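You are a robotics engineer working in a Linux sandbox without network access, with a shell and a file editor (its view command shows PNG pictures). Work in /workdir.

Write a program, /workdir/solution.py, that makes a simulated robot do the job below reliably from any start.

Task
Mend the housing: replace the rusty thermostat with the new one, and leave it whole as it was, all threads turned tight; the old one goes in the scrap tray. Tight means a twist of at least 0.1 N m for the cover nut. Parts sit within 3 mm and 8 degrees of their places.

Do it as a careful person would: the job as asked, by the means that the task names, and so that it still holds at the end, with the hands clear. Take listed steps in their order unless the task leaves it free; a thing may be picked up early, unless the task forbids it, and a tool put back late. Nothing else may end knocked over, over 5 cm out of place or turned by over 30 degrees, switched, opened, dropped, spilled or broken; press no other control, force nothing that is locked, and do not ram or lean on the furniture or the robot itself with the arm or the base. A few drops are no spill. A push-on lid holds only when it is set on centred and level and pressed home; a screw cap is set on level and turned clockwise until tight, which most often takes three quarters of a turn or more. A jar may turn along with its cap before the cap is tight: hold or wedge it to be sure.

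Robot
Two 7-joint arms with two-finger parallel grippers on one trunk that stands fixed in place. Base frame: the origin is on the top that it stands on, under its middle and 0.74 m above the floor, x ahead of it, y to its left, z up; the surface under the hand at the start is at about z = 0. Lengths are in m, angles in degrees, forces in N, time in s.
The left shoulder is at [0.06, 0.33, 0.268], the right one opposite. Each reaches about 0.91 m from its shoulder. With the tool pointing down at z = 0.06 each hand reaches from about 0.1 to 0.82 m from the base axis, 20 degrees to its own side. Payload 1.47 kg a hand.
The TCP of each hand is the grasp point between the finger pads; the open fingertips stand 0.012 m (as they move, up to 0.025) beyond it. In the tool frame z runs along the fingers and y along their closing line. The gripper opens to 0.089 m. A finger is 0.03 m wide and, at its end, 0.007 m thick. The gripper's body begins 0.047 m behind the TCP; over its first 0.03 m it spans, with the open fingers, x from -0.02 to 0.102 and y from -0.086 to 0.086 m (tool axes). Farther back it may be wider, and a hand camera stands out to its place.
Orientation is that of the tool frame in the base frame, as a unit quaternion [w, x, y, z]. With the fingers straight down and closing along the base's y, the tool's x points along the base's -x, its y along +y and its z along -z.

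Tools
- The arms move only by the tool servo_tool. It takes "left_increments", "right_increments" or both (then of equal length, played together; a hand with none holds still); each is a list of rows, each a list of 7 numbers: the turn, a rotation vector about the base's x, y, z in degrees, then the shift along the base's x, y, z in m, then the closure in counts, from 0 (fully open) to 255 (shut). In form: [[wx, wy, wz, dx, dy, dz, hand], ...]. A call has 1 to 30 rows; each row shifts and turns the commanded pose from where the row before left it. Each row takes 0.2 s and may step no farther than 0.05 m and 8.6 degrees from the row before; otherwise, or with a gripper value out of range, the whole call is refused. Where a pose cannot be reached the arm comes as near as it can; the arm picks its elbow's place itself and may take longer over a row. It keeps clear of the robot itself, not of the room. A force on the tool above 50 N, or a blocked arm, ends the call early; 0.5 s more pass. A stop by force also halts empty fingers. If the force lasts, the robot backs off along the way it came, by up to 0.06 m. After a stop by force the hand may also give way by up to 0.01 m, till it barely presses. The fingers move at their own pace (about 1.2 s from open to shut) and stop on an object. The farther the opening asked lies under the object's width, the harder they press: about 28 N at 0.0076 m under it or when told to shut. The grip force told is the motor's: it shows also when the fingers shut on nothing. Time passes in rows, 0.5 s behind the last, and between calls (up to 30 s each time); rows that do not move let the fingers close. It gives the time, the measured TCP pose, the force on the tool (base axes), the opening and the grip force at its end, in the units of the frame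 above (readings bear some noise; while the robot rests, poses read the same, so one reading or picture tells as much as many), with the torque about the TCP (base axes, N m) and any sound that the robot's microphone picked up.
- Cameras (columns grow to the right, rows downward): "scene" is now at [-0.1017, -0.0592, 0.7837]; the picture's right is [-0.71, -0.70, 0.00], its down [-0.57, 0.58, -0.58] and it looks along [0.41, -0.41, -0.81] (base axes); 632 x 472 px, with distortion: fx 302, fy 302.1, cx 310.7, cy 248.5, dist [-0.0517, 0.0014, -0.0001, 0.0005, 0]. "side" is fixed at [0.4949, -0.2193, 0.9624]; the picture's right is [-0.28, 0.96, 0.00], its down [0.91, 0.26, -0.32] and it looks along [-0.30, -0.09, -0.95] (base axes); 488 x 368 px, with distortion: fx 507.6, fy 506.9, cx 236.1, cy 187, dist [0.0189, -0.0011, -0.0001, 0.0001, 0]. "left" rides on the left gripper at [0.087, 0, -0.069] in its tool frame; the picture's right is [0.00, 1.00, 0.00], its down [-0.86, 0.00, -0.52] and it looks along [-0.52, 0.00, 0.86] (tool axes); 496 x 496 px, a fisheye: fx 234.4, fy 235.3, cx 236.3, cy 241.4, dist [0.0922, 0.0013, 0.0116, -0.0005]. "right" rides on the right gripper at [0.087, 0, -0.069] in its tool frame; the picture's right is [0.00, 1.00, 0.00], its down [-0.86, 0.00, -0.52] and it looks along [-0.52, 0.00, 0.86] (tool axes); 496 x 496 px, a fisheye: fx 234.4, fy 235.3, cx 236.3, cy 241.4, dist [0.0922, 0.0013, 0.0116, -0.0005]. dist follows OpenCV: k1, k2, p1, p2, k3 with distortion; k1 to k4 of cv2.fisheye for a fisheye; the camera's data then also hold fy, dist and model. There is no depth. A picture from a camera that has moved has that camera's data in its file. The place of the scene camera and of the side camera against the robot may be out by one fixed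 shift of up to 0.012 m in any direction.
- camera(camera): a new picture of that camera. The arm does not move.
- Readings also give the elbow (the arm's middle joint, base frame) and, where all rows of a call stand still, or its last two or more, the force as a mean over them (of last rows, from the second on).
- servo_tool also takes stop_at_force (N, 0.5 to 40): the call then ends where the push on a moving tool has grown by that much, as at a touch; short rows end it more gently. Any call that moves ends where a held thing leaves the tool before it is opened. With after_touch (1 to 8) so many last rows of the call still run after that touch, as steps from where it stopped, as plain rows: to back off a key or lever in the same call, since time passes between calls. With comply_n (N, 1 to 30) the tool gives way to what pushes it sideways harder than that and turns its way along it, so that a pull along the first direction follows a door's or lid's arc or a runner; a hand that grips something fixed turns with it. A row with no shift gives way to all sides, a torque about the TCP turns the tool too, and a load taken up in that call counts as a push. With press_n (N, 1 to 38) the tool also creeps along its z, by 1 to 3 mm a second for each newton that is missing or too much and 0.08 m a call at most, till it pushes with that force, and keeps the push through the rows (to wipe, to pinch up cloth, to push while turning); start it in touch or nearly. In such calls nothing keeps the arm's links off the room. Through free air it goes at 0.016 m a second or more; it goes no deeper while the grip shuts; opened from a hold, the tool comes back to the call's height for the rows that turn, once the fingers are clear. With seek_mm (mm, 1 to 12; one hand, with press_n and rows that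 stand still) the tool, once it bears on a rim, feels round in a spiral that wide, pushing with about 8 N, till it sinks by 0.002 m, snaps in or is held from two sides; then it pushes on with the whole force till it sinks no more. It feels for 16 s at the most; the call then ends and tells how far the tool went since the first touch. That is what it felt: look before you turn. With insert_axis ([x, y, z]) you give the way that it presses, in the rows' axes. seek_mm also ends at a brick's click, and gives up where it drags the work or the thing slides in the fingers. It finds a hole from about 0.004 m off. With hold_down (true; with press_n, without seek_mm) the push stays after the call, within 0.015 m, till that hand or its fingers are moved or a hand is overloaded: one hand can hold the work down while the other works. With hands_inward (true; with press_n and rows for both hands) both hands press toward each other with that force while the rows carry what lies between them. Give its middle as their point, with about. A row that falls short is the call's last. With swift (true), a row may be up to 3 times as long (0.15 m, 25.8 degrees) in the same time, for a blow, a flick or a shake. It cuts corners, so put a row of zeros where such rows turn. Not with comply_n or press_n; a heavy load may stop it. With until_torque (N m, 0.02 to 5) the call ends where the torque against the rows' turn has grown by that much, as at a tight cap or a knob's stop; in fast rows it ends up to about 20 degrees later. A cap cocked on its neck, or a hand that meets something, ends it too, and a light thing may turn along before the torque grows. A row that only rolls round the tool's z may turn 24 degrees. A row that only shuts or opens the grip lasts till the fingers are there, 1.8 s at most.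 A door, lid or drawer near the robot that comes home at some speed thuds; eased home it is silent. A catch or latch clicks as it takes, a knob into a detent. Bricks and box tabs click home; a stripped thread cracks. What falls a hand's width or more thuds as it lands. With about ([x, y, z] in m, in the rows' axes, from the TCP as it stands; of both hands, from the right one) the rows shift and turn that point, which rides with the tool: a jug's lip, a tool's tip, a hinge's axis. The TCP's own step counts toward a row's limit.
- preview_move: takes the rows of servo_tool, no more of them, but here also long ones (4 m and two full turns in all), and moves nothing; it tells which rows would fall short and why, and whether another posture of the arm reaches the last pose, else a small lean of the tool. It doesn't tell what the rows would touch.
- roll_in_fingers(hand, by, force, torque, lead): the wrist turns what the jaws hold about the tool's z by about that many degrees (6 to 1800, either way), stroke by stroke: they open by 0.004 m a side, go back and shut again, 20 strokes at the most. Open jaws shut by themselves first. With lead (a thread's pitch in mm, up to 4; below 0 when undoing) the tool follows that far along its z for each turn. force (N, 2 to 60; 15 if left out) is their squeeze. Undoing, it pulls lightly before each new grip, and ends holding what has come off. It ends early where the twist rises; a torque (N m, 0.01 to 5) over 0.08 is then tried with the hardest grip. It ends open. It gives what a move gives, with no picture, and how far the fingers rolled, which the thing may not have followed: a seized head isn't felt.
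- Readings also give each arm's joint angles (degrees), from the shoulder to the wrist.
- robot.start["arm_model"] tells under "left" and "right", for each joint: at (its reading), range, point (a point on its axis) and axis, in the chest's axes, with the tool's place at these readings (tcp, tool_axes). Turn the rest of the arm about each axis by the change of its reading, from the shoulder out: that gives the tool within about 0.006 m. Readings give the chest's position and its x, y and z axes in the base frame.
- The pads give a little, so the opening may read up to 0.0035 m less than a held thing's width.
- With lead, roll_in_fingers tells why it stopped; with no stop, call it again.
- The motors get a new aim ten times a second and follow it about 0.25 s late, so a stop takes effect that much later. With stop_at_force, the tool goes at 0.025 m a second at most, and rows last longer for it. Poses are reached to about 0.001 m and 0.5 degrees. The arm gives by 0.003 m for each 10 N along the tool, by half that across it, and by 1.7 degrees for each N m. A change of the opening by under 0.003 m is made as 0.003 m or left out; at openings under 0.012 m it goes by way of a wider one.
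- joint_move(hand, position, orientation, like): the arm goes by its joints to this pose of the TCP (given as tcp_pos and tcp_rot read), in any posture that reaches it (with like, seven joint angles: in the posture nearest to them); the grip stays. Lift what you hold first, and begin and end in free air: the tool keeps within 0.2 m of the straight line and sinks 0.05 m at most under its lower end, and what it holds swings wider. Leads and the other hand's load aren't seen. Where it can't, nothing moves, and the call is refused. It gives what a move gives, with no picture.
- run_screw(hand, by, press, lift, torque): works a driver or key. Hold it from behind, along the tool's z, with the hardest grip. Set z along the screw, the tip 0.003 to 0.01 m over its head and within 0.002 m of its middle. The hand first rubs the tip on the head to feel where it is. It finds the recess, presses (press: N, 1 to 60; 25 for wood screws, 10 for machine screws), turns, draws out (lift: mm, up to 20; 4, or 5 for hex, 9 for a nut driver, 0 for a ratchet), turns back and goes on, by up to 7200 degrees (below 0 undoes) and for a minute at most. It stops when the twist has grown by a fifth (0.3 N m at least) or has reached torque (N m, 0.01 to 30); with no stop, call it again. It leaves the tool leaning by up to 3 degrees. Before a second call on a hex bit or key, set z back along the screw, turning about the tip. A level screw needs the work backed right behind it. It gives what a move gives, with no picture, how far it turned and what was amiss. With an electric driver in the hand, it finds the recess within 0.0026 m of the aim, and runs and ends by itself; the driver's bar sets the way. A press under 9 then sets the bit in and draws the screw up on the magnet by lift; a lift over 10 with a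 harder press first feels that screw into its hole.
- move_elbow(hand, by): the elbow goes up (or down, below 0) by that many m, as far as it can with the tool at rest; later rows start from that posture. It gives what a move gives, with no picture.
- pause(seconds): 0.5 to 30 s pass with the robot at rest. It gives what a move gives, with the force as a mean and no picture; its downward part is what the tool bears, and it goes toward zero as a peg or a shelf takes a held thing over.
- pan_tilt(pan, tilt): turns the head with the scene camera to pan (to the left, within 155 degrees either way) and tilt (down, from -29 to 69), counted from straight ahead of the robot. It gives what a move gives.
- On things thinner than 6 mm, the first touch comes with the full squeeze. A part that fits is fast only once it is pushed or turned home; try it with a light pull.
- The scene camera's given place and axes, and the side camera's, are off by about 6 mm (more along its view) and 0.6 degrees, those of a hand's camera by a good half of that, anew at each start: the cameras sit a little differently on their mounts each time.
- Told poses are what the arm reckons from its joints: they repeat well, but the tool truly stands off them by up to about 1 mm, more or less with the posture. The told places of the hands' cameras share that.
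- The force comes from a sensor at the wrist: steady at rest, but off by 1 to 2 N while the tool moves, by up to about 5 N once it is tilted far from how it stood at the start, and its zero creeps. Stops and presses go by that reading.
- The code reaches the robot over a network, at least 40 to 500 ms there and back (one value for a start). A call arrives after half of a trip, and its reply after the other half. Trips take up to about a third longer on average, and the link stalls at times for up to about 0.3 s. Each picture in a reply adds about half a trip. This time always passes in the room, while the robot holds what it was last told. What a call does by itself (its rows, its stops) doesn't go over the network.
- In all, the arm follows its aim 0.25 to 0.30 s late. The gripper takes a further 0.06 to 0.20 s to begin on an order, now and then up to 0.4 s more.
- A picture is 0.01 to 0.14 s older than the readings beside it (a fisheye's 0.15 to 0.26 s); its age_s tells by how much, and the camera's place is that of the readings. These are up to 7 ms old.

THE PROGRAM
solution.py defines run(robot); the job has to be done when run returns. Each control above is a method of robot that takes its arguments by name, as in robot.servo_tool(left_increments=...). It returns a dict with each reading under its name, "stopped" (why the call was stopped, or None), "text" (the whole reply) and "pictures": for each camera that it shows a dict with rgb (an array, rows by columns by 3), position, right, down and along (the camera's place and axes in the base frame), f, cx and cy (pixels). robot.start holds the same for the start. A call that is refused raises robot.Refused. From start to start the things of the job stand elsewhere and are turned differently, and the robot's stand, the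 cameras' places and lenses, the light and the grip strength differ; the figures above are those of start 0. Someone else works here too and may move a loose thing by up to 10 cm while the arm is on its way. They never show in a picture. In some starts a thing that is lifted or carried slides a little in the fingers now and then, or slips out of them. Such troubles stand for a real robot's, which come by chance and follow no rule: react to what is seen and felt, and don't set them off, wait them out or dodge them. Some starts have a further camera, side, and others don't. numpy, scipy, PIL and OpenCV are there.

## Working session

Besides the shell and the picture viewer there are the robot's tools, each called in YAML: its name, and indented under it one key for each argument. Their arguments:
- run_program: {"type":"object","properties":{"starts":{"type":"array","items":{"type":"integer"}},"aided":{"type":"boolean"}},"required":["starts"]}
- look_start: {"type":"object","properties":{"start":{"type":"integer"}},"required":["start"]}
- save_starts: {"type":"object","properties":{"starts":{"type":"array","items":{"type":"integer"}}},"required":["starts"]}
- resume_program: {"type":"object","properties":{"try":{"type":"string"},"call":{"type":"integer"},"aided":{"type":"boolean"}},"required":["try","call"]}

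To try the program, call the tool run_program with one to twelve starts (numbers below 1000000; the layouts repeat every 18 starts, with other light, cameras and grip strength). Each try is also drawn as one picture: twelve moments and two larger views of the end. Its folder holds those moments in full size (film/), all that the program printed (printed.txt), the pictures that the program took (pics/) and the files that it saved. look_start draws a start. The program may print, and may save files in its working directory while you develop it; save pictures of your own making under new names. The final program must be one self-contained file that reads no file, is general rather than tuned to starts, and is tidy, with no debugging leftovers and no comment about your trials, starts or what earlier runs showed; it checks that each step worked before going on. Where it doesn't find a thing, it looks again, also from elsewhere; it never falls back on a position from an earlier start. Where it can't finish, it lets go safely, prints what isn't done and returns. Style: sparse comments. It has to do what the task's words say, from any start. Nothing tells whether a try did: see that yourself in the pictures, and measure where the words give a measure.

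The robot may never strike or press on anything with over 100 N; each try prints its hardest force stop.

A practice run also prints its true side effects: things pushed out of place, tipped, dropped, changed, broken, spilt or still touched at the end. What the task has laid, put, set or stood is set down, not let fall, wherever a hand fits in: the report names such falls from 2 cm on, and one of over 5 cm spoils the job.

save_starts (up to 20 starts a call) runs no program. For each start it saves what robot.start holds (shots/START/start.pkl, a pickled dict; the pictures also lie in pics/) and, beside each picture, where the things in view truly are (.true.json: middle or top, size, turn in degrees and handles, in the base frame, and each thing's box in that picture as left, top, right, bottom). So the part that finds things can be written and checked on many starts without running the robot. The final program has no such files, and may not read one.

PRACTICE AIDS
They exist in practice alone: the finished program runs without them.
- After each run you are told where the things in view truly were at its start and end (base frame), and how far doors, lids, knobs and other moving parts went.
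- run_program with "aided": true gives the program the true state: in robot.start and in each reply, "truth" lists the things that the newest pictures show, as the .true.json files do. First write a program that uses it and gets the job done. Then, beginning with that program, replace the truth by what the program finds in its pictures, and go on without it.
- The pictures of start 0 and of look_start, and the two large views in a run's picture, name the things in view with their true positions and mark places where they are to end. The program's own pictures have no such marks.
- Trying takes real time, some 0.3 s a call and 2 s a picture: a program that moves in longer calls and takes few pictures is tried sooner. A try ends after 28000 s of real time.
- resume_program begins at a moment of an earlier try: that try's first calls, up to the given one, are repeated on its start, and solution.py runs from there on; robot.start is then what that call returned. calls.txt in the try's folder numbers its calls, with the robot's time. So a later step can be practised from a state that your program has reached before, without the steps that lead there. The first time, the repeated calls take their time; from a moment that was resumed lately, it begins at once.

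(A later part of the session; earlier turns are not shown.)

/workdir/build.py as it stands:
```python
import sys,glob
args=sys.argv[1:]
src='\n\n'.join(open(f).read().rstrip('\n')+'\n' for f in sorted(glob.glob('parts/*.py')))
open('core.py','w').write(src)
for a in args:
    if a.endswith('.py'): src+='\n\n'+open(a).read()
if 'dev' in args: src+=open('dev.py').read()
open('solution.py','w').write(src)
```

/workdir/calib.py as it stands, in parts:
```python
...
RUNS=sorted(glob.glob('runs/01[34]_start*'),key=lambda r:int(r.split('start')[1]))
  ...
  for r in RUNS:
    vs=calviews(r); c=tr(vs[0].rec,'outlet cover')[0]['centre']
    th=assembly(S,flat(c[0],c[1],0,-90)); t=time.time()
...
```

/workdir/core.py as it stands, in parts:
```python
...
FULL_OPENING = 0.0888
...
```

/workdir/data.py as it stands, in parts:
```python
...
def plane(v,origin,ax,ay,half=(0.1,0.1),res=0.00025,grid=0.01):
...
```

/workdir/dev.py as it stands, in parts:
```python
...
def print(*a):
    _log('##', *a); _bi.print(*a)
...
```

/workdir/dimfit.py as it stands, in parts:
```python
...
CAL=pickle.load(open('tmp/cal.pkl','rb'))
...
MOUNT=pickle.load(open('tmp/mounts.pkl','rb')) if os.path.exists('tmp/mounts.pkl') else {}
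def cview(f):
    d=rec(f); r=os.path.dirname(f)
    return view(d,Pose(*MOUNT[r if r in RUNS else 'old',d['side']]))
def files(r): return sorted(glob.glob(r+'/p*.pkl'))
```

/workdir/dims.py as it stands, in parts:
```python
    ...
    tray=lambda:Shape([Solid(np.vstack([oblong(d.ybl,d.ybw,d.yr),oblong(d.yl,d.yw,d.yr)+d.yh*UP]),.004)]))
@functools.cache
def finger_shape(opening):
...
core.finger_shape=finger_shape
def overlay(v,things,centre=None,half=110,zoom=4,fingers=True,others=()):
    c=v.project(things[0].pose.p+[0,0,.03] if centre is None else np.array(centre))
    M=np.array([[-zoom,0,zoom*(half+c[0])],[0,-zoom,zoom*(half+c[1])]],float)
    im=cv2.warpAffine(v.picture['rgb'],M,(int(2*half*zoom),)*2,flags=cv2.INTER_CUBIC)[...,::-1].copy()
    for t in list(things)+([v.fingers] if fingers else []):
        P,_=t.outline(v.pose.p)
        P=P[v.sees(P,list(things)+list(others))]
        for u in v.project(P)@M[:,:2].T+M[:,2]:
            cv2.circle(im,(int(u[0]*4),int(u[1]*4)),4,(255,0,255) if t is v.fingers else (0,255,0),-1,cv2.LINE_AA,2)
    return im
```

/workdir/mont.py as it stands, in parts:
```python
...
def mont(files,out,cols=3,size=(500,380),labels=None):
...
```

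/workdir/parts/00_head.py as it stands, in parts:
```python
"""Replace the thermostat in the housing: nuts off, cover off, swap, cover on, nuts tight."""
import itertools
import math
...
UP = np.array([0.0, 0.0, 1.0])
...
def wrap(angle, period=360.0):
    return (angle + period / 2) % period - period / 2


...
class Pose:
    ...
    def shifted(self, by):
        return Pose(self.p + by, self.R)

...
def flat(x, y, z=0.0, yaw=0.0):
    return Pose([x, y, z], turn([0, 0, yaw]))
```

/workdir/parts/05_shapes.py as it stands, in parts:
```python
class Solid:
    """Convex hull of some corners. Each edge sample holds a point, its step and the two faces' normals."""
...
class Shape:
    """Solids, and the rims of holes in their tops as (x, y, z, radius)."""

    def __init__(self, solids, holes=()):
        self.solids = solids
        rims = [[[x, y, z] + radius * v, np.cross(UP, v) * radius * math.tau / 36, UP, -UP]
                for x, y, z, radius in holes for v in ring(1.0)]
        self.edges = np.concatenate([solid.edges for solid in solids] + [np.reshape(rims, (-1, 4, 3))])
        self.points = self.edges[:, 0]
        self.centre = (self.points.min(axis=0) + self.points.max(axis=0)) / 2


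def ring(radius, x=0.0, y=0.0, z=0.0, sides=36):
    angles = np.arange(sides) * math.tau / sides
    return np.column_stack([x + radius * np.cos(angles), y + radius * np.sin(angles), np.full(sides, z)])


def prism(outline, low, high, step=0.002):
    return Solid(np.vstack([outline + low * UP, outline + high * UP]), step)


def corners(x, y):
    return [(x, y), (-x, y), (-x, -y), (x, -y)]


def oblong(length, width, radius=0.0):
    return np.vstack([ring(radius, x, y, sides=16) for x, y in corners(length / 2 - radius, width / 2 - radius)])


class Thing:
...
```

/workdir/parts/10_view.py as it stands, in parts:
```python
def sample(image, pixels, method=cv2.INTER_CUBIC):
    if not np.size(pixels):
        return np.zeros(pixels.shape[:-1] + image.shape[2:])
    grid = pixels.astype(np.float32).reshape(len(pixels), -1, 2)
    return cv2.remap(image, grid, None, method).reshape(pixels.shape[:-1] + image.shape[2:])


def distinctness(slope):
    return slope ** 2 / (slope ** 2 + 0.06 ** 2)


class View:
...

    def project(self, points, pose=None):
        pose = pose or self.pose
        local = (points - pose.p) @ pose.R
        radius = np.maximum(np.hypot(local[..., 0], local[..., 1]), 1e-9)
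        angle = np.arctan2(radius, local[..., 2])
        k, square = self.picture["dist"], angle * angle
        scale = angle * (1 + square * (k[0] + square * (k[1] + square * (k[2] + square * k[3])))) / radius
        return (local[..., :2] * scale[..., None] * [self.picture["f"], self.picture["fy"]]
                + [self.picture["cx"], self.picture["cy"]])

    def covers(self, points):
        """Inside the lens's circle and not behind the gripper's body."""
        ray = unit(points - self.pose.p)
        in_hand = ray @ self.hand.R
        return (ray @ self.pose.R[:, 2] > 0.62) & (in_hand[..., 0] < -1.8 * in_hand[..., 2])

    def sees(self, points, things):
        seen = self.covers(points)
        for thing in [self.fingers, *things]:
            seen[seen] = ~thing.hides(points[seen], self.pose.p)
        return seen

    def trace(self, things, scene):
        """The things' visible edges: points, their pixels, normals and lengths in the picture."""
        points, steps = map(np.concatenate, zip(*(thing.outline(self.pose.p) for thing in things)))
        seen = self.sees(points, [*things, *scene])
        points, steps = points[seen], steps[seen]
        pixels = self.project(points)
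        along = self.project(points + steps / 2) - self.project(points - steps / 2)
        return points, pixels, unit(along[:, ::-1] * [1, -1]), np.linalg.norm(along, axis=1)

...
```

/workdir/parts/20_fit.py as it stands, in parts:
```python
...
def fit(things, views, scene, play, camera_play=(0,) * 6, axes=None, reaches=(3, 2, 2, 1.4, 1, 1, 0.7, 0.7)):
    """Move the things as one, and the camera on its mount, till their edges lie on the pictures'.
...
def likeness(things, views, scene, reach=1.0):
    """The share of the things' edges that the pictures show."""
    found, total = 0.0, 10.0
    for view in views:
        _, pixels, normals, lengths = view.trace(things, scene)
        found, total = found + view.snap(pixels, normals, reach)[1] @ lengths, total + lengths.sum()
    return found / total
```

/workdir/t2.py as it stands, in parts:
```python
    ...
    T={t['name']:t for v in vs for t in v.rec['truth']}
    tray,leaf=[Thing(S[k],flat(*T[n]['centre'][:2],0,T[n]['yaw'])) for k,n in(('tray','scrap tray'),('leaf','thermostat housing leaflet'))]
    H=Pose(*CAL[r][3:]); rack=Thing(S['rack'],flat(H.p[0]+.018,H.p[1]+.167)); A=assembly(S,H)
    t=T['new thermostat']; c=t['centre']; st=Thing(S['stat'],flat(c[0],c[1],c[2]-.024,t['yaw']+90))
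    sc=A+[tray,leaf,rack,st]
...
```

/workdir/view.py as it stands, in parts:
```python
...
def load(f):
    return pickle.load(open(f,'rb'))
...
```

View /workdir/tmp/m.png

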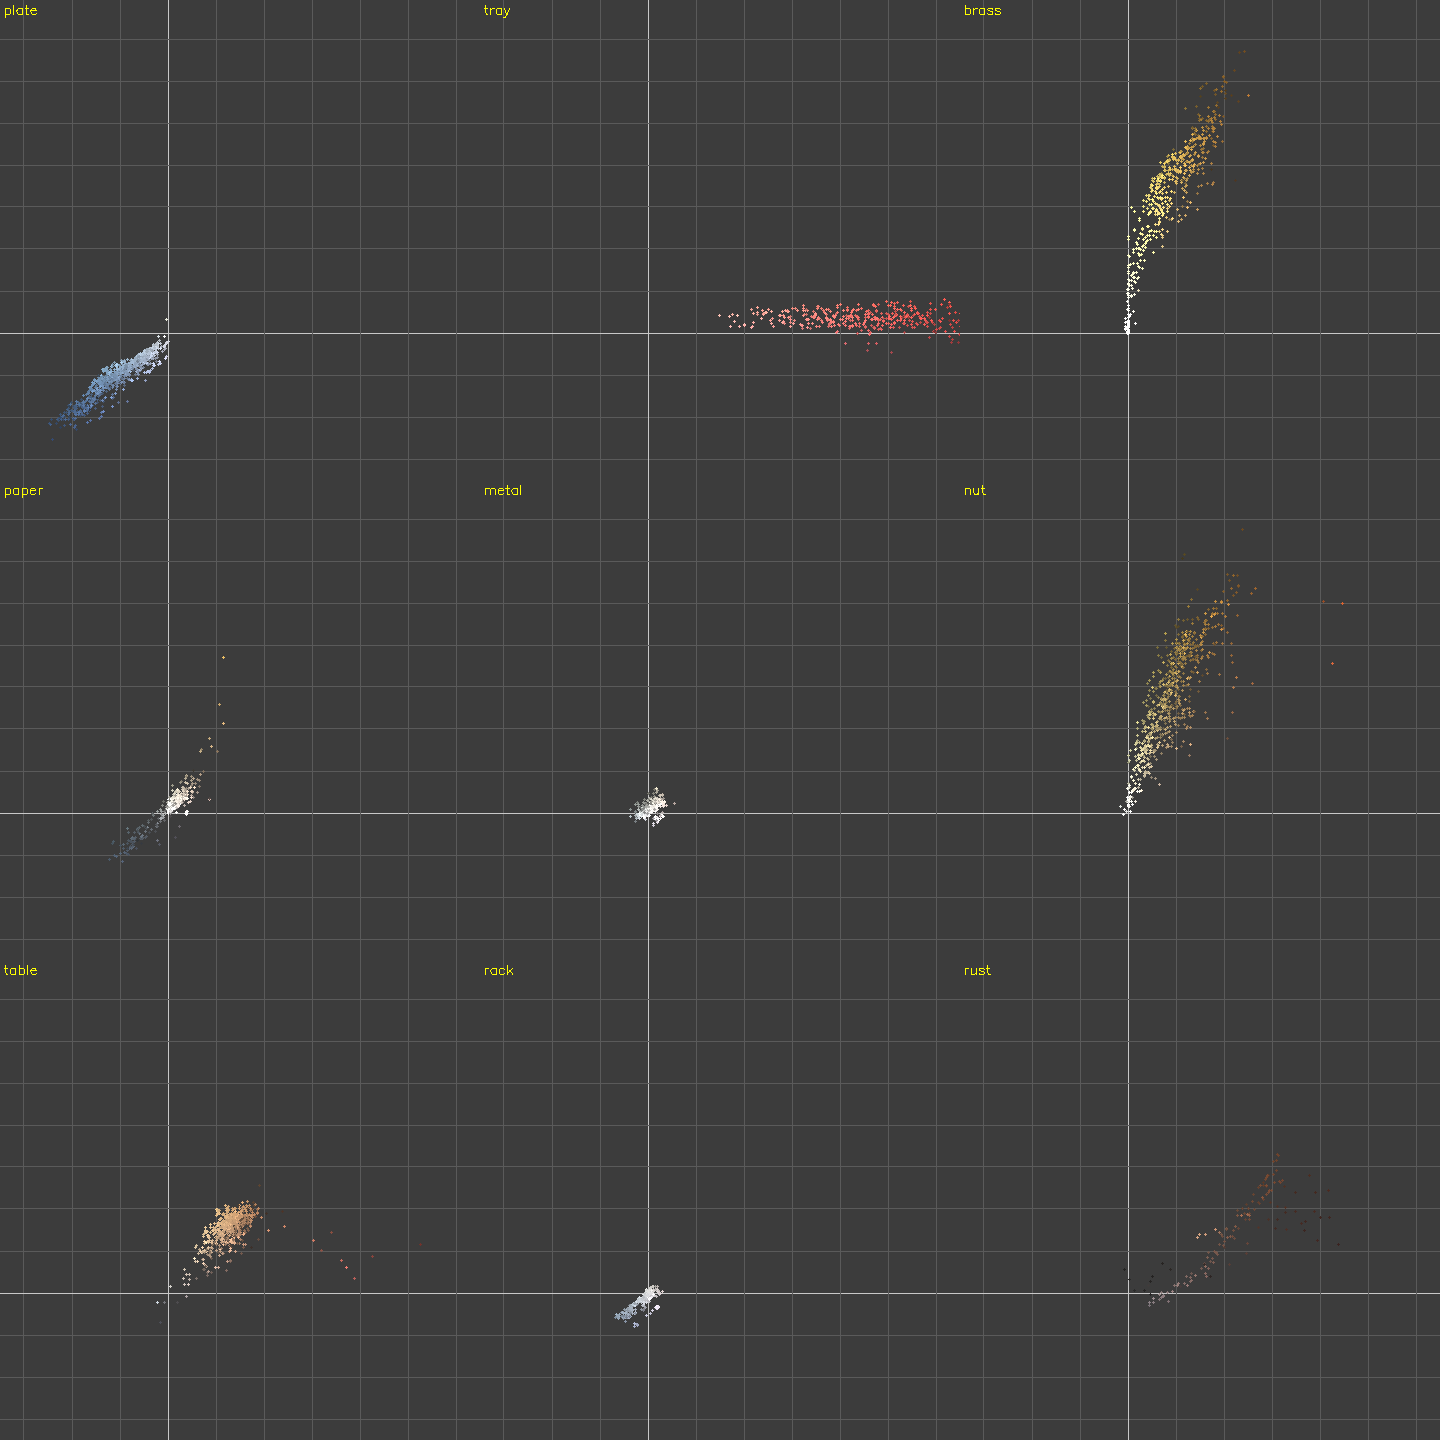

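```bash
cd /workdir
python3 - <<'EOF'
p='/workdir/parts/05_shapes.py'
s=open(p).read()
s=s.replace('''    """Solids, and the rims of holes in their tops as (x, y, z, radius)."""

    def __init__(self, solids, holes=()):
        self.solids = solids
''','''    """Solids, circles on their tops as (x, y, z, radius), and points of known colour."""

    def __init__(self, solids, circles=(), **colours):
        self.solids, self.colours = solids, colours
''').replace("for x, y, z, radius in holes for v","for x, y, z, radius in circles for v")
open(p,'w').write(s)
p='/workdir/parts/00_head.py'
s=open(p).read()
s=s.replace("import itertools","import functools\nimport itertools")
open(p,'w').write(s)
p='/workdir/parts/10_view.py'
s=open(p).read()
s=s.replace('''def distinctness''','''def ramp(value, low, high):
    return np.clip((value - low) / (high - low), 0, 1)


def distinctness''')
s=s.replace('''    def project(self''','''    @functools.cached_property
    def colours(self):
        red, green, blue = np.log(self.rgb + 12).transpose(2, 0, 1)
        warm, yellow, light = red - green, green - blue, self.rgb.mean(axis=2)
        brass = ramp(yellow - 1.5 * warm, 0.08, 0.22)
        wood = ramp(warm + yellow, 0.15, 0.3) * ramp(warm - yellow, 0.25, 0.12) * (1 - brass)
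        return {"blue": ramp(warm + yellow, 0.0, -0.2),
                "red": ramp(warm - 2 * yellow, 0.1, 0.35),
                "brass": np.maximum(brass, 0.6 * ramp(light, 235, 250)),
                "rust": ramp(warm - 0.8 * yellow, 0.03, 0.1) * ramp(warm - yellow, 0.6, 0.4) * ramp(light, 130, 90),
                "pale": ramp(np.hypot(warm, yellow), 0.25, 0.12) * ramp(light, 25, 60),
                "wood": wood}

    @functools.cached_property
    def edge_map(self):
        """Nearness of an edge, for each of eight directions."""
        dx, dy = self.slopes
        layers = []
        for nx, ny, _ in ring(1.0, sides=16)[:8].tolist():
            across, along = np.linalg.norm([dx * nx + dy * ny, dx * ny - dy * nx], axis=3)
            layers.append(distinctness(across) * (across > 2.5 * along))
        return cv2.GaussianBlur(np.dstack(layers), (0, 0), 0.8)

    def project(self''')
s=s.replace('''    def trace(self, things, scene):''','''    def trace(self, things, scene, limit=5000):''')
s=s.replace('''        seen = self.sees(points, [*things, *scene])
''','''        stride = math.ceil(len(points) / limit)
        points, steps = points[::stride], steps[::stride] * stride
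        seen = self.sees(points, [*things, *scene])
''')
open(p,'w').write(s)
EOF
cat > parts/07_models.py <<'EOF'
STUDS = (-0.048, 0.048)
FLANGE = np.vstack([ring(0.035)] + [ring(0.0118, x) for x in STUDS])
SPOUT = ring(0.009, y=0.03)[:, [0, 2, 1]]

HOUSING = Shape([prism(oblong(0.19, 0.1295, 0.007), 0, 0.008, 0.004), prism(FLANGE, 0.008, 0.062, 0.003),
                 Solid(np.vstack([SPOUT, SPOUT - [0, 0.06, 0]]), 0.003)]
                + [prism(ring(0.005, x, y, sides=18), 0.008, 0.012) for x, y in corners(0.0845, 0.0543)]
                + [prism(ring(0.004, x, sides=18), 0.062, 0.101) for x in STUDS],
                [(0, 0, 0.062, 0.028)],
                blue=[(x, y, 0.008) for x, y in corners(0.075, 0.045) + corners(0.085, 0.02) + corners(0.03, 0.055)],
                pale=[(x, 0, 0.072) for x in (-0.033, 0.033)])
COVER = Shape([prism(FLANGE, 0, 0.0095), prism(ring(0.026), 0.0095, 0.028), prism(ring(0.016), 0.028, 0.062)]
              + [prism(ring(0.01, x), 0.0095, 0.03) for x in STUDS],
              [(0, 0, 0.062, 0.0123)] + [(x, 0, 0.03, 0.005) for x in STUDS],
              pale=[*ring(0.022, z=0.028, sides=6), *((x, 0, 0.01) for x in (-0.054, -0.035, 0.035, 0.054))])
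NUT = Shape([prism(ring(0.0084, sides=24), 0, 0.003), prism(ring(0.0075, sides=6), 0.003, 0.013, 0.0015)],
            [(0, 0, 0.013, 0.0042)], brass=ring(0.0055, z=0.006, sides=6))
VALVE = ([prism(ring(0.0155), 0, 0.0265), prism(ring(0.0269), 0.0265, 0.029), prism(ring(0.015), 0.029, 0.031),
          Solid(np.vstack([oblong(0.033, 0.012) + 0.029 * UP, oblong(0.0265, 0.012) + 0.048 * UP]))],
         [(0, 0, 0.029, 0.0236)])
NEW = Shape(*VALVE, brass=[*ring(0.018, z=0.029, sides=6), (0, 0, 0.04)])
OLD = Shape(*VALVE, rust=NEW.colours["brass"])
TRAY = Shape([Solid(np.vstack([oblong(0.125, 0.096, 0.01), oblong(0.13, 0.1, 0.01) + 0.035 * UP]), 0.004)],
             red=[(x, y, 0.035) for x, y in corners(0.052, 0.038) + corners(0.02, 0.015)])
RACK = Shape([prism(oblong(0.136, 0.065), 0, 0.032, 0.004)], [(x, 0, 0.032, 0.0175) for x in (-0.034, 0.034)],
             pale=[(x, y, 0.032) for x, y in corners(0.058, 0.023) + corners(0.006, 0.02)])
LEAFLET = Shape([Solid([(x, y, z) for x in (-0.21, 0.21) for y, z in ((-0.095, 0), (0.045, 0.265), (0.045, 0.26))], 0.008)],
                pale=[(x, y, z) for x in (-0.195, -0.07, 0.07, 0.195) for y, z in ((-0.09, 0.01), (-0.03, 0.125))],
                wood=[(x, -0.11, 0) for x in (-0.19, -0.07, 0.07, 0.19)] + [(x, -0.085, 0) for x in (-0.235, 0.235)])


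@functools.cache
def finger_shape(opening):
    tip = -0.0235 + 0.0115 * (opening / FULL_OPENING) ** 3
    pad = [(x, y, z) for x in (-0.0165, 0.0165) for y, z in ((-0.001, -0.001), (0.009, -0.001), (0.014, 0.008),
                                                             (0.02, 0.05), (-0.001, 0.05))]
    link = [(x, y, z) for x in (-0.018, 0.018) for y, z in ((-0.001, 0.045), (0.022, 0.045), (0.07, 0.08), (-0.001, 0.08))]
    return Shape([Solid((np.array(part) + [0, opening / 2, tip]) * [1, side, 1], 0.006)
                  for part in (pad, link) for side in (1, -1)])
EOF
cat >> parts/20_fit.py <<'EOF'


def grid(centre, half, step):
    xs, ys = (c + step * np.arange(-int(h / step), int(h / step) + 1) for c, h in zip(centre, np.broadcast_to(half, 2)))
    return np.array([(x, y, 0.0) for x in xs for y in ys])


def colour_match(shape, pose, views, shifts=np.zeros((1, 3))):
    """For each shift of the pose, how well the pictures show the shape's colours."""
    found, total = 0.0, 1.0
    for view, (colour, probes) in itertools.product(views, shape.colours.items()):
        points = pose(probes)[:, None] + shifts
        covered = view.covers(points)
        found = found + (sample(view.colours[colour], view.project(points), cv2.INTER_LINEAR) * covered).sum(axis=0)
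        total = total + covered.sum(axis=0)
    return found / total


def edge_match(thing, views, scene, shifts):
    """For each shift of the thing, how near its edges come to those in the pictures."""
    found, total = np.zeros(len(shifts)), 10.0
    for view in views:
        points, _, normals, lengths = view.trace([thing], scene, 150)
        layer = np.round(np.arctan2(normals[:, 1], normals[:, 0]) * 8 / math.pi).astype(int) % 8
        pixels = np.round(view.project(points + shifts[:, None])).astype(int).clip(0, len(view.rgb) - 1)
        found += view.edge_map[pixels[..., 1], pixels[..., 0], layer] @ lengths
        total += lengths.sum()
    return found / total


def seek(shape, stances, spots, views, scene, play, seeds=4):
    """Best pose of the shape near any of the spots, in any of the stances: by colour first, then by edges."""
    size = np.ptp(shape.points, axis=0).max()
    colours = np.array([colour_match(shape, stance, views, spots) for stance in stances])
    promise, guesses = colours.max(axis=0), []
    shifts = grid((0, 0), 0.06 * size + 0.006, 0.01 * size + 0.001)
    while len(guesses) < 2 * seeds and promise.max() > max(0.2, 0.6 * colours.max()):
        i, trials = promise.argmax(), []
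        for k in np.flatnonzero(colours[:, i] > 0.8 * promise[i]):
            pose = stances[k].shifted(spots[i])
            match = edge_match(Thing(shape, pose), views, scene, shifts)
            trials.append((match.max(), pose.shifted(shifts[match.argmax()])))
        guesses += sorted(trials, key=lambda trial: -trial[0])[:2]
        promise[np.linalg.norm(spots - spots[i], axis=1) < 2 * shifts.max()] = 0
    things = [Thing(shape, pose) for _, pose in sorted(guesses, key=lambda guess: -guess[0])[:4]]
    results = [(fit([thing], views, scene, play), thing.pose) for thing in things]
    return max(results, key=lambda result: result[0], default=(0.0, None))
EOF
python3 - <<'EOF'
p='/workdir/dims.py'; s=open(p).read()
a=s.index('@functools.cache'); b=s.index('def overlay')
open(p,'w').write(s[:a]+s[b:])
EOF
python3 build.py && cat > t3.py <<'EOF'
from dimfit import *
from multiprocessing import Pool
def one(r):
    out=r[-7:]
    vs=[view(f) for f in files(r)[:4]]
    T={t['name']:t for v in vs for t in v.rec['truth']}
    def rep(n,s,p,c,yaw,per,t0):
        return ' | %s %.2f %s %s %.1fs'%(n,s,np.round((p.p-c)[:2]*1e3,1) if p else None,round(wrap(p.yaw-yaw,per),1) if p else None,time.time()-t0)
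    t0=time.time(); c=T['outlet cover']['centre']
    s,p=seek(HOUSING,[flat(0,0,0,y) for y in range(3,360,10)],grid((.3,0),(.25,.6),.01),vs,[],(.01,.01,0,0,0,5)); out+=rep('H',s,p,c,-90,360,t0)
    t0=time.time(); t=T['thermostat housing leaflet']
    s,p=seek(LEAFLET,[flat(0,0,0,y) for y in range(-140,-39,4)],grid((c[0]+.25,c[1]),(.2,.3),.015),vs,[],(.02,.02,0,0,0,5),2); out+=rep('L',s,p,t['centre'],t['yaw'],360,t0)
    vs=[cview(f) for f in files(r)[:4]]; H=Pose(*CAL[r][3:])
    sc=[Thing(HOUSING,H),Thing(COVER,H@flat(0,0,.062))]
    t0=time.time(); t=T['scrap tray']
    s,p=seek(TRAY,[flat(0,0,0,y) for y in range(0,180,10)],grid((.27,0),(.3,.7),.01),vs,sc,(.01,.01,0,0,0,5),3); out+=rep('T',s,p,t['centre'],t['yaw'],180,t0)
    t0=time.time(); t=T['new thermostat']
    s,p=seek(NEW,[flat(0,0,0,y) for y in range(0,180,20)],grid((.27,0),(.3,.7),.008),vs,sc,(.005,.005,.005,8,8,15)); out+=rep('N',s,p and Pose(p([0,0,.024]),p.R),t['centre'],t['yaw']+90,180,t0)+' z%.1f tilt %.0f/%d'%(1e3*(p([0,0,.024])[2]-t['centre'][2]),p.tilt,t['tilt'])
    return out
with Pool(2) as P:
    for o in P.imap(one,RUNS): print(o)
EOF
time python3 t3.py
```

```text
_start0 | H 0.59 [1.4 0.8] -0.1 2.6s | L 0.74 [1.  0.8] -0.1 0.4s | T 0.73 [-0.9  0.3] 0.1 1.3s | N 0.73 [-0.1  0. ] 0.7 1.1s z0.8 tilt 1/0
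_start1 | H 0.41 [1.4 4.8] 2.1 2.5s | L 0.42 [35.2  5.7] -4.9 0.4s | T 0.70 [ 0.9 -0.3] 0.6 1.6s | N 0.63 [0.5 0.2] 0.5 0.7s z-0.5 tilt 10/13
_start2 | H 0.51 [-0.   2.3] -0.4 2.3s | L 0.58 [-0.9  3.4] -0.8 0.4s | T 0.67 [1.1 0.6] 0.5 1.7s | N 0.65 [-0.5  0.4] -0.4 1.1s z-1.2 tilt 1/0
_start3 | H 0.41 [-1.5  0.4] 1.7 2.7s | L 0.44 [-3.2  5.5] -0.5 0.4s | T 0.58 [0.3 2. ] -0.6 1.6s | N 0.66 [-0.2 -0.2] 0.3 0.9s z-1.0 tilt 2/0
_start4 | H 0.48 [-1.7  0.9] 0.1 2.7s | L 0.66 [-0.4 -0.6] -0.2 0.4s | T 0.67 [-0.6  0.8] -0.3 1.6s | N 0.60 [ 0.4 -1. ] -4.1 0.7s z-0.8 tilt 3/0
_start5 | H 0.36 [ 3.6 -2.2] 2.6 2.3s | L 0.53 [ 1.3 -2.6] 1.5 0.4s | T 0.68 [0.9 1.3] 0.1 1.5s | N 0.73 [1.6 1.1] 1.9 0.6s z0.0 tilt 1/0
_start6 | H 0.47 [2.3 1.6] -0.1 2.4s | L 0.47 [27.5  1.6] -1.1 0.3s | T 0.68 [1.6 0.5] -0.4 1.5s | N 0.66 [0.2 0.3] 0.7 0.6s z0.9 tilt 12/14
_start7 | H 0.41 [-2.   0.6] 2.6 2.3s | L 0.55 [0.8 9.3] 0.1 0.3s | T 0.74 [ 0.5 -1. ] -0.5 1.6s | N 0.69 [-0.5 -0.8] 1.0 1.1s z-1.8 tilt 2/0
_start8 | H 0.46 [ 35.6 548.9] -91.5 2.6s | L 0.46 [-0.4  7.2] -0.5 0.4s | T 0.68 [ 0.5 -0.2] 0.9 1.7s | N 0.69 [-1.8 -0.4] -1.3 0.7s z0.8 tilt 3/0
_start9 | H 0.47 [0.7 0.5] -0.0 2.6s | L 0.54 [ 0.8 -2.3] -1.0 0.4s | T 0.70 [-0.1  0.1] 0.4 1.4s | N 0.69 [ 0.3 -0.6] 1.4 0.8s z0.6 tilt 13/14
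start10 | H 0.46 [ 4.  -0.4] 0.6 2.6s | L 0.59 [ 1.4 -2.7] 0.5 0.4s | T 0.71 [-0.1  0.1] 0.3 1.7s | N 0.76 [-1.   0.6] -0.3 1.0s z-0.4 tilt 1/0
start11 | H 0.35 [-0.2 -0.1] 0.5 2.8s | L 0.40 [15. -8.] -2.5 0.4s | T 0.60 [-1.5  0.1] 0.1 1.9s | N 0.68 [-1.1  0.7] 1.7 1.0s z0.6 tilt 1/0
start12 | H 0.44 [ 36.5 543. ] -92.0 2.4s | L 0.41 [-4.1  3.2] -1.1 0.4s | T 0.54 [-3.2 -0.9] -0.9 1.6s | N 0.65 [-2.3  0.6] 0.7 0.6s z-1.9 tilt 4/8
start13 | H 0.39 [-3.6  1.3] 0.8 2.9s | L 0.49 [-3.5 -2.8] 0.8 0.4s | T 0.62 [0.  0.1] -0.1 1.5s | N 0.67 [-0.4  0.7] -3.7 0.6s z-0.1 tilt 10/14
start14 | H 0.58 [ 1.  -0.7] 0.1 2.3s | L 0.73 [-0.5  0.4] 0.5 0.4s | T 0.70 [-0.2 -0.1] -0.5 1.6s | N 0.81 [ 0.6 -0.7] 5.0 0.9s z-0.4 tilt 4/0
real	0m44.004s
user	1m21.153s
sys	0m0.795s
```

```bash
cd /workdir && python3 - <<'EOF'
p='/workdir/parts/20_fit.py'
s=open(p).read()
a=s.index('def seek(')
s=s[:a]+'''def guesses(shape, stances, spots, views, scene, seeds=4):
    """Likely poses of the shape near any of the spots, in any of the stances: by colour first, then by edges."""
    size = np.ptp(shape.points, axis=0).max()
    colours = np.array([colour_match(shape, stance, views, spots) for stance in stances])
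    promise, found = colours.max(axis=0), []
    shifts = grid((0, 0), 0.06 * size + 0.006, 0.01 * size + 0.001)
    while len(found) < 2 * seeds and promise.max() > max(0.2, 0.6 * colours.max()):
        i, trials = promise.argmax(), []
        for k in np.flatnonzero(colours[:, i] > 0.8 * promise[i]):
            pose = stances[k].shifted(spots[i])
            match = edge_match(Thing(shape, pose), views, scene, shifts)
            trials.append((match.max(), pose.shifted(shifts[match.argmax()])))
        found += sorted(trials, key=lambda trial: -trial[0])[:2]
        promise[np.linalg.norm(spots - spots[i], axis=1) < 2 * shifts.max()] = 0
    return [pose for _, pose in sorted(found, key=lambda trial: -trial[0])[:seeds]]
'''
open(p,'w').write(s)
EOF
python3 build.py && cat > t3.py <<'EOF'
from dimfit import *
import copy
from multiprocessing import Pool
def closed(H): return [Thing(HOUSING,H),Thing(COVER,H@flat(0,0,.062))]+[Thing(NUT,H@flat(x,0,.092,30)) for x in STUDS]
def one(r):
    out=r[-7:]
    al=[view(f) for f in files(r)[:4]]
    c=Pose(*CAL[r][3:]).p
    for side in('left','right'):
        vs=[v for v in al if v.rec['side']==side]; out+=' || '
        for p in guesses(HOUSING,[flat(0,0,0,y) for y in range(3,360,10)],grid((.3,0),(.25,.6),.01),vs,[]):
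            th=closed(p); w=[copy.copy(v) for v in vs]
            s=fit(th,w,[],(.01,.01,0,0,0,5),(.005,)*3+(.4,)*3,reaches=(6,5,4,3,3,2,2,1.4,1,1))
            ok=np.linalg.norm(th[0].pose.p-c)<.01 
            out+=' %s%.2f/%.2f'%('*' if ok and abs(wrap(th[0].pose.yaw+90))<5 else '+' if ok else ' ',s,likeness(th[1:],w,th[:1]))
    return out
with Pool(2) as P:
    for o in P.imap(one,RUNS): print(o)
EOF
time python3 t3.py
```

```text
_start0 ||  +0.63/0.53 *0.65/0.53  0.19/0.16  0.27/0.11 ||  *0.71/0.67 +0.70/0.67  0.24/0.00  0.24/0.00
_start1 ||  *0.66/0.64 +0.65/0.64  0.37/0.00  0.25/0.00 ||  *0.68/0.56 +0.67/0.56 +0.67/0.56 *0.68/0.57
_start2 ||  *0.67/0.69 +0.67/0.69  0.32/0.00  0.29/0.00 ||  *0.68/0.57 +0.67/0.57  0.26/0.26  0.36/0.37
_start3 ||  *0.69/0.67 +0.68/0.67  0.23/0.17  0.23/0.16 ||  *0.69/0.59 +0.68/0.58  0.26/0.18  0.34/0.12
_start4 ||  *0.68/0.66 +0.67/0.66  0.37/0.00  0.37/0.00 ||  *0.58/0.52 +0.63/0.52  0.23/0.19  0.23/0.21
_start5 ||  *0.70/0.66 +0.69/0.66  0.21/0.00  0.23/0.00 ||  *0.66/0.56 +0.66/0.57  0.28/0.12  0.24/0.22
_start6 ||  *0.70/0.68 +0.69/0.68  0.24/0.19  0.25/0.19 ||  +0.66/0.58 *0.67/0.57  0.19/0.23 *0.67/0.57
_start7 ||  *0.72/0.71 +0.71/0.71  0.40/0.00  0.36/0.00 ||  +0.66/0.59 *0.68/0.58  0.28/0.11  0.38/0.20
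_start8 ||   0.36/0.00  0.46/0.00 *0.65/0.60 +0.64/0.60 ||  +0.70/0.61 *0.71/0.61  0.17/0.16  0.20/0.22
_start9 ||  *0.69/0.65 +0.68/0.65  0.17/0.00  0.18/0.00 ||  *0.72/0.71 +0.71/0.71  0.24/0.11  0.24/0.11
start10 ||  *0.73/0.72 +0.72/0.72  0.20/0.15  0.20/0.15 ||  +0.55/0.49 *0.55/0.49  0.26/0.20  0.27/0.14
start11 ||  *0.72/0.68 +0.71/0.68  0.45/0.39  0.44/0.39 ||  *0.64/0.51 +0.63/0.50  0.34/0.15  0.35/0.16
start12 ||  +0.66/0.64 *0.66/0.63  0.45/0.00  0.45/0.00 ||  *0.63/0.50 +0.62/0.50 +0.61/0.50 *0.62/0.50
start13 ||  *0.68/0.65 +0.67/0.65  0.25/0.25  0.19/0.17 ||  *0.72/0.70 +0.70/0.70  0.26/0.21  0.26/0.21
start14 ||  +0.64/0.59  0.30/0.00 *0.65/0.59  0.28/0.00 ||  *0.70/0.64 +0.69/0.64  0.24/0.13  0.25/0.13
real	0m33.530s
user	1m1.609s
sys	0m0.626s
```

```bash
cd /workdir
grep -n "tside\|cside" -B3 runs/007_start1/solution.py | head -40; cat > t2.py <<'EOF'
from dimfit import *
ims=[]
for n in('tside','tside2','cside'):
    d=rec('runs/007_start1/%s.pkl'%n); print({k:v for k,v in d['pic'].items() if k in('tcp','rot','position','along')},[ (t['name'],t['centre']) for t in d['truth'] if t['name'] in('rusty thermostat','outlet cover')])
    v=view(d,Pose(*MOUNT['runs/014_start1','left']))
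    t=[t for t in d['truth'] if t['name']==('outlet cover' if n=='cside' else 'rusty thermostat')][0]
    tcp=np.array(t['centre'])+[0,0,.034 if n=='cside' else .037]
    ims.append(plane(v,tcp+[0,0,.05],(-1,0,0),(0,0,-1),half=(.125,.125),res=.25/640))
mont(ims,'tmp/m.png',3,(640,640))
d=pickle.load(open('shots/0/start.pkl','rb')); print(d['arm_model']['right'])
for s in range(0,58,3):
    d=pickle.load(open('shots/%d/start.pkl'%s,'rb')); print(d['left_tcp_pos'],d['left_tcp_rot'],d['right_tcp_pos'],d['right_tcp_rot'],d['chest position'])
EOF
python3 t2.py
```

```text
61-    R.go([0.26,-0.02,0.19],down(-90),v=0.005,stop_at_force=15); tr(R.r,C)
62-    R.go([0.25,0.0,0.28],down(-90)); R.pic('cheld')
63-    L.r=R.r; L.go([0.25,0.13,0.27],RL); 
64:    R.go([0.25,0.0,0.28],down(0)); R.pic('cheld0'); L.pic('cside')
--
77-    R.go([0.26,-0.02,0.14],down(0),v=0.005,stop_at_force=15); tr(R.r,O)
78-    R.go([0.26,-0.02,0.19],down(0)); R.pic('theld')
79-    R.go([0.25,0.03,0.28],down(0))
80:    L.r=R.r; L.go([0.25,0.12,0.27],RL); L.pic('tside')
81-    L.go([0.25,0.22,0.27],RL)
82-    R.go([0.25,0.03,0.28],down(80))
83:    L.r=R.r; L.go([0.25,0.10,0.27],RL); L.pic('tside2')
{'position': array([0.25, 0.23, 0.24]), 'along': array([-0.  , -1.  , -0.07]), 'tcp': array([0.25, 0.12, 0.27]), 'rot': [0.323, 0.627, 0.629, -0.327]} [('outlet cover', [0.131, -0.089, 0.031]), ('rusty thermostat', [0.25, 0.03, 0.242])]
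{'position': array([0.25, 0.21, 0.24]), 'along': array([-0.  , -1.  , -0.06]), 'tcp': array([0.25, 0.1 , 0.27]), 'rot': [0.327, 0.628, 0.626, -0.328]} [('outlet cover', [0.131, -0.089, 0.031]), ('rusty thermostat', [0.25, 0.029, 0.243])]
{'position': array([0.25, 0.24, 0.24]), 'along': array([-0.  , -1.  , -0.07]), 'tcp': array([0.25, 0.13, 0.27]), 'rot': [0.328, 0.627, 0.627, -0.326]} [('outlet cover', [0.249, 0.002, 0.247]), ('rusty thermostat', [0.26, -0.02, 0.057])]
{'at': [-72.72, -22.69, 39.44, 106.73, 14.19, 91.1, 144.68], 'range': [[-175.0, 175.0], [-116.0, 118.0], [-175.0, 175.0], [-3.0, 181.0], [-175.0, 175.0], [-95.0, 178.0], [-175.0, 175.0]], 'point': [[0.06, -0.33, 0.0], [0.06, -0.33, 0.0], [0.0264, -0.2221, 0.2704], [0.0694, -0.2479, 0.286], [0.3588, -0.4291, 0.3679], [0.3588, -0.4291, 0.3679], [0.4209, -0.473, 0.2709]], 'axis': [[0.0, 0.0, 1.0], [0.9549, 0.297, 0.0], [-0.1146, 0.3684, 0.9226], [0.5633, 0.789, -0.2451], [0.8166, -0.5769, 0.0197], [0.577, 0.8167, -0.0001], [0.0003, -0.0003, -1.0]], 'slides': [False, False, False, False, False, False, False], 'tcp': [0.421, -0.473, 0.1211], 'tool_axes': [[-1.0, -0.0015, -0.0003], [-0.0015, 1.0, -0.0003], [0.0003, -0.0003, -1.0]]}
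[0.3906, -0.0234, 0.366] [0.0, -0.001, 1.0, 0.0] [0.421, -0.4729, 0.3891] [0.0, -0.001, 1.0, 0.0] [0.0, -0.0002, 0.2679]
[0.3844, 0.0732, 0.3076] [-0.001, -0.001, 1.0, 0.001] [0.3689, -0.2806, 0.3092] [0.003, 0.0, 1.0, -0.001] [-0.0002, -0.0, 0.2678]
[0.3567, 0.1622, 0.3416] [0.0, 0.0, 1.0, 0.0] [0.3469, -0.1835, 0.3754] [0.001, 0.0, 1.0, 0.0] [-0.0001, -0.0, 0.268]
[0.3906, 0.0301, 0.3118] [0.001, 0.0, 1.0, -0.001] [0.3268, -0.3275, 0.3814] [0.0, -0.001, 1.0, 0.001] [0.0001, -0.0001, 0.2682]
[0.382, 0.0841, 0.3193] [0.0, 0.0, 1.0, 0.0] [0.3974, -0.2374, 0.3412] [0.002, -0.001, 1.0, -0.001] [0.0, 0.0002, 0.268]
[0.4627, 0.0043, 0.3476] [0.0, -0.001, 1.0, 0.0] [0.3956, -0.5341, 0.3643] [-0.001, 0.0, 1.0, 0.001] [0.0, -0.0001, 0.268]
[0.3884, -0.0488, 0.331] [-0.001, 0.0, 1.0, 0.0] [0.3978, -0.4514, 0.3625] [0.0, 0.0, 1.0, 0.0] [0.0001, 0.0001, 0.2683]
[0.3822, 0.0845, 0.2984] [0.0, 0.0, 1.0, 0.0] [0.3787, -0.2658, 0.3434] [0.0, -0.001, 1.0, 0.0] [-0.0001, 0.0, 0.2679]
[0.4257, 0.1813, 0.2966] [0.0, -0.001, 1.0, 0.0] [0.4052, -0.2234, 0.295] [0.001, 0.0, 1.0, 0.0] [-0.0, 0.0, 0.2679]
[0.4633, 0.0132, 0.3611] [0.0, -0.002, 1.0, 0.0] [0.3532, -0.2985, 0.3694] [0.001, -0.001, 1.0, 0.001] [-0.0, 0.0002, 0.268]
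[0.3814, 0.0874, 0.3276] [0.0, 0.0, 1.0, 0.0] [0.3381, -0.1986, 0.3568] [0.0, 0.0, 1.0, 0.0] [0.0, -0.0001, 0.2681]
[0.51, -0.0134, 0.2924] [0.0, 0.0, 1.0, -0.001] [0.4111, -0.4331, 0.3149] [0.0, 0.001, 1.0, 0.0] [0.0001, -0.0001, 0.2678]
[0.4617, -0.0331, 0.2861] [0.0, 0.0, 1.0, 0.0] [0.346, -0.3783, 0.3483] [0.0, 0.0, 1.0, 0.0] [-0.0001, -0.0, 0.2681]
[0.3165, 0.0458, 0.3825] [-0.001, 0.0, 1.0, 0.0] [0.3696, -0.2793, 0.323] [0.001, 0.0, 1.0, 0.0] [0.0001, -0.0001, 0.268]
[0.3737, 0.1165, 0.362] [0.0, 0.0, 1.0, 0.0] [0.3436, -0.1872, 0.3759] [0.0, 0.0, 1.0, -0.001] [-0.0, -0.0002, 0.268]
[0.3884, 0.0495, 0.295] [0.001, 0.0, 1.0, -0.001] [0.4168, -0.3338, 0.2992] [0.0, 0.0, 1.0, 0.0] [-0.0, 0.0, 0.268]
[0.3789, 0.1019, 0.3693] [0.001, -0.002, 1.0, 0.0] [0.4265, -0.2817, 0.3832] [-0.001, -0.001, 1.0, 0.0] [0.0001, -0.0001, 0.268]
[0.3189, -0.0263, 0.3907] [0.0, 0.0, 1.0, 0.0] [0.3718, -0.5216, 0.3176] [0.0, -0.001, 1.0, 0.0] [-0.0002, -0.0001, 0.268]
[0.3168, -0.047, 0.3909] [0.0, 0.0, 1.0, 0.0] [0.4012, -0.4145, 0.3649] [0.001, 0.0, 1.0, 0.0] [0.0001, 0.0, 0.2679]
[0.38, 0.0922, 0.324] [-0.001, 0.0, 1.0, 0.001] [0.3463, -0.3074, 0.3453] [0.0, 0.0, 1.0, 0.0] [-0.0001, -0.0, 0.268]
```

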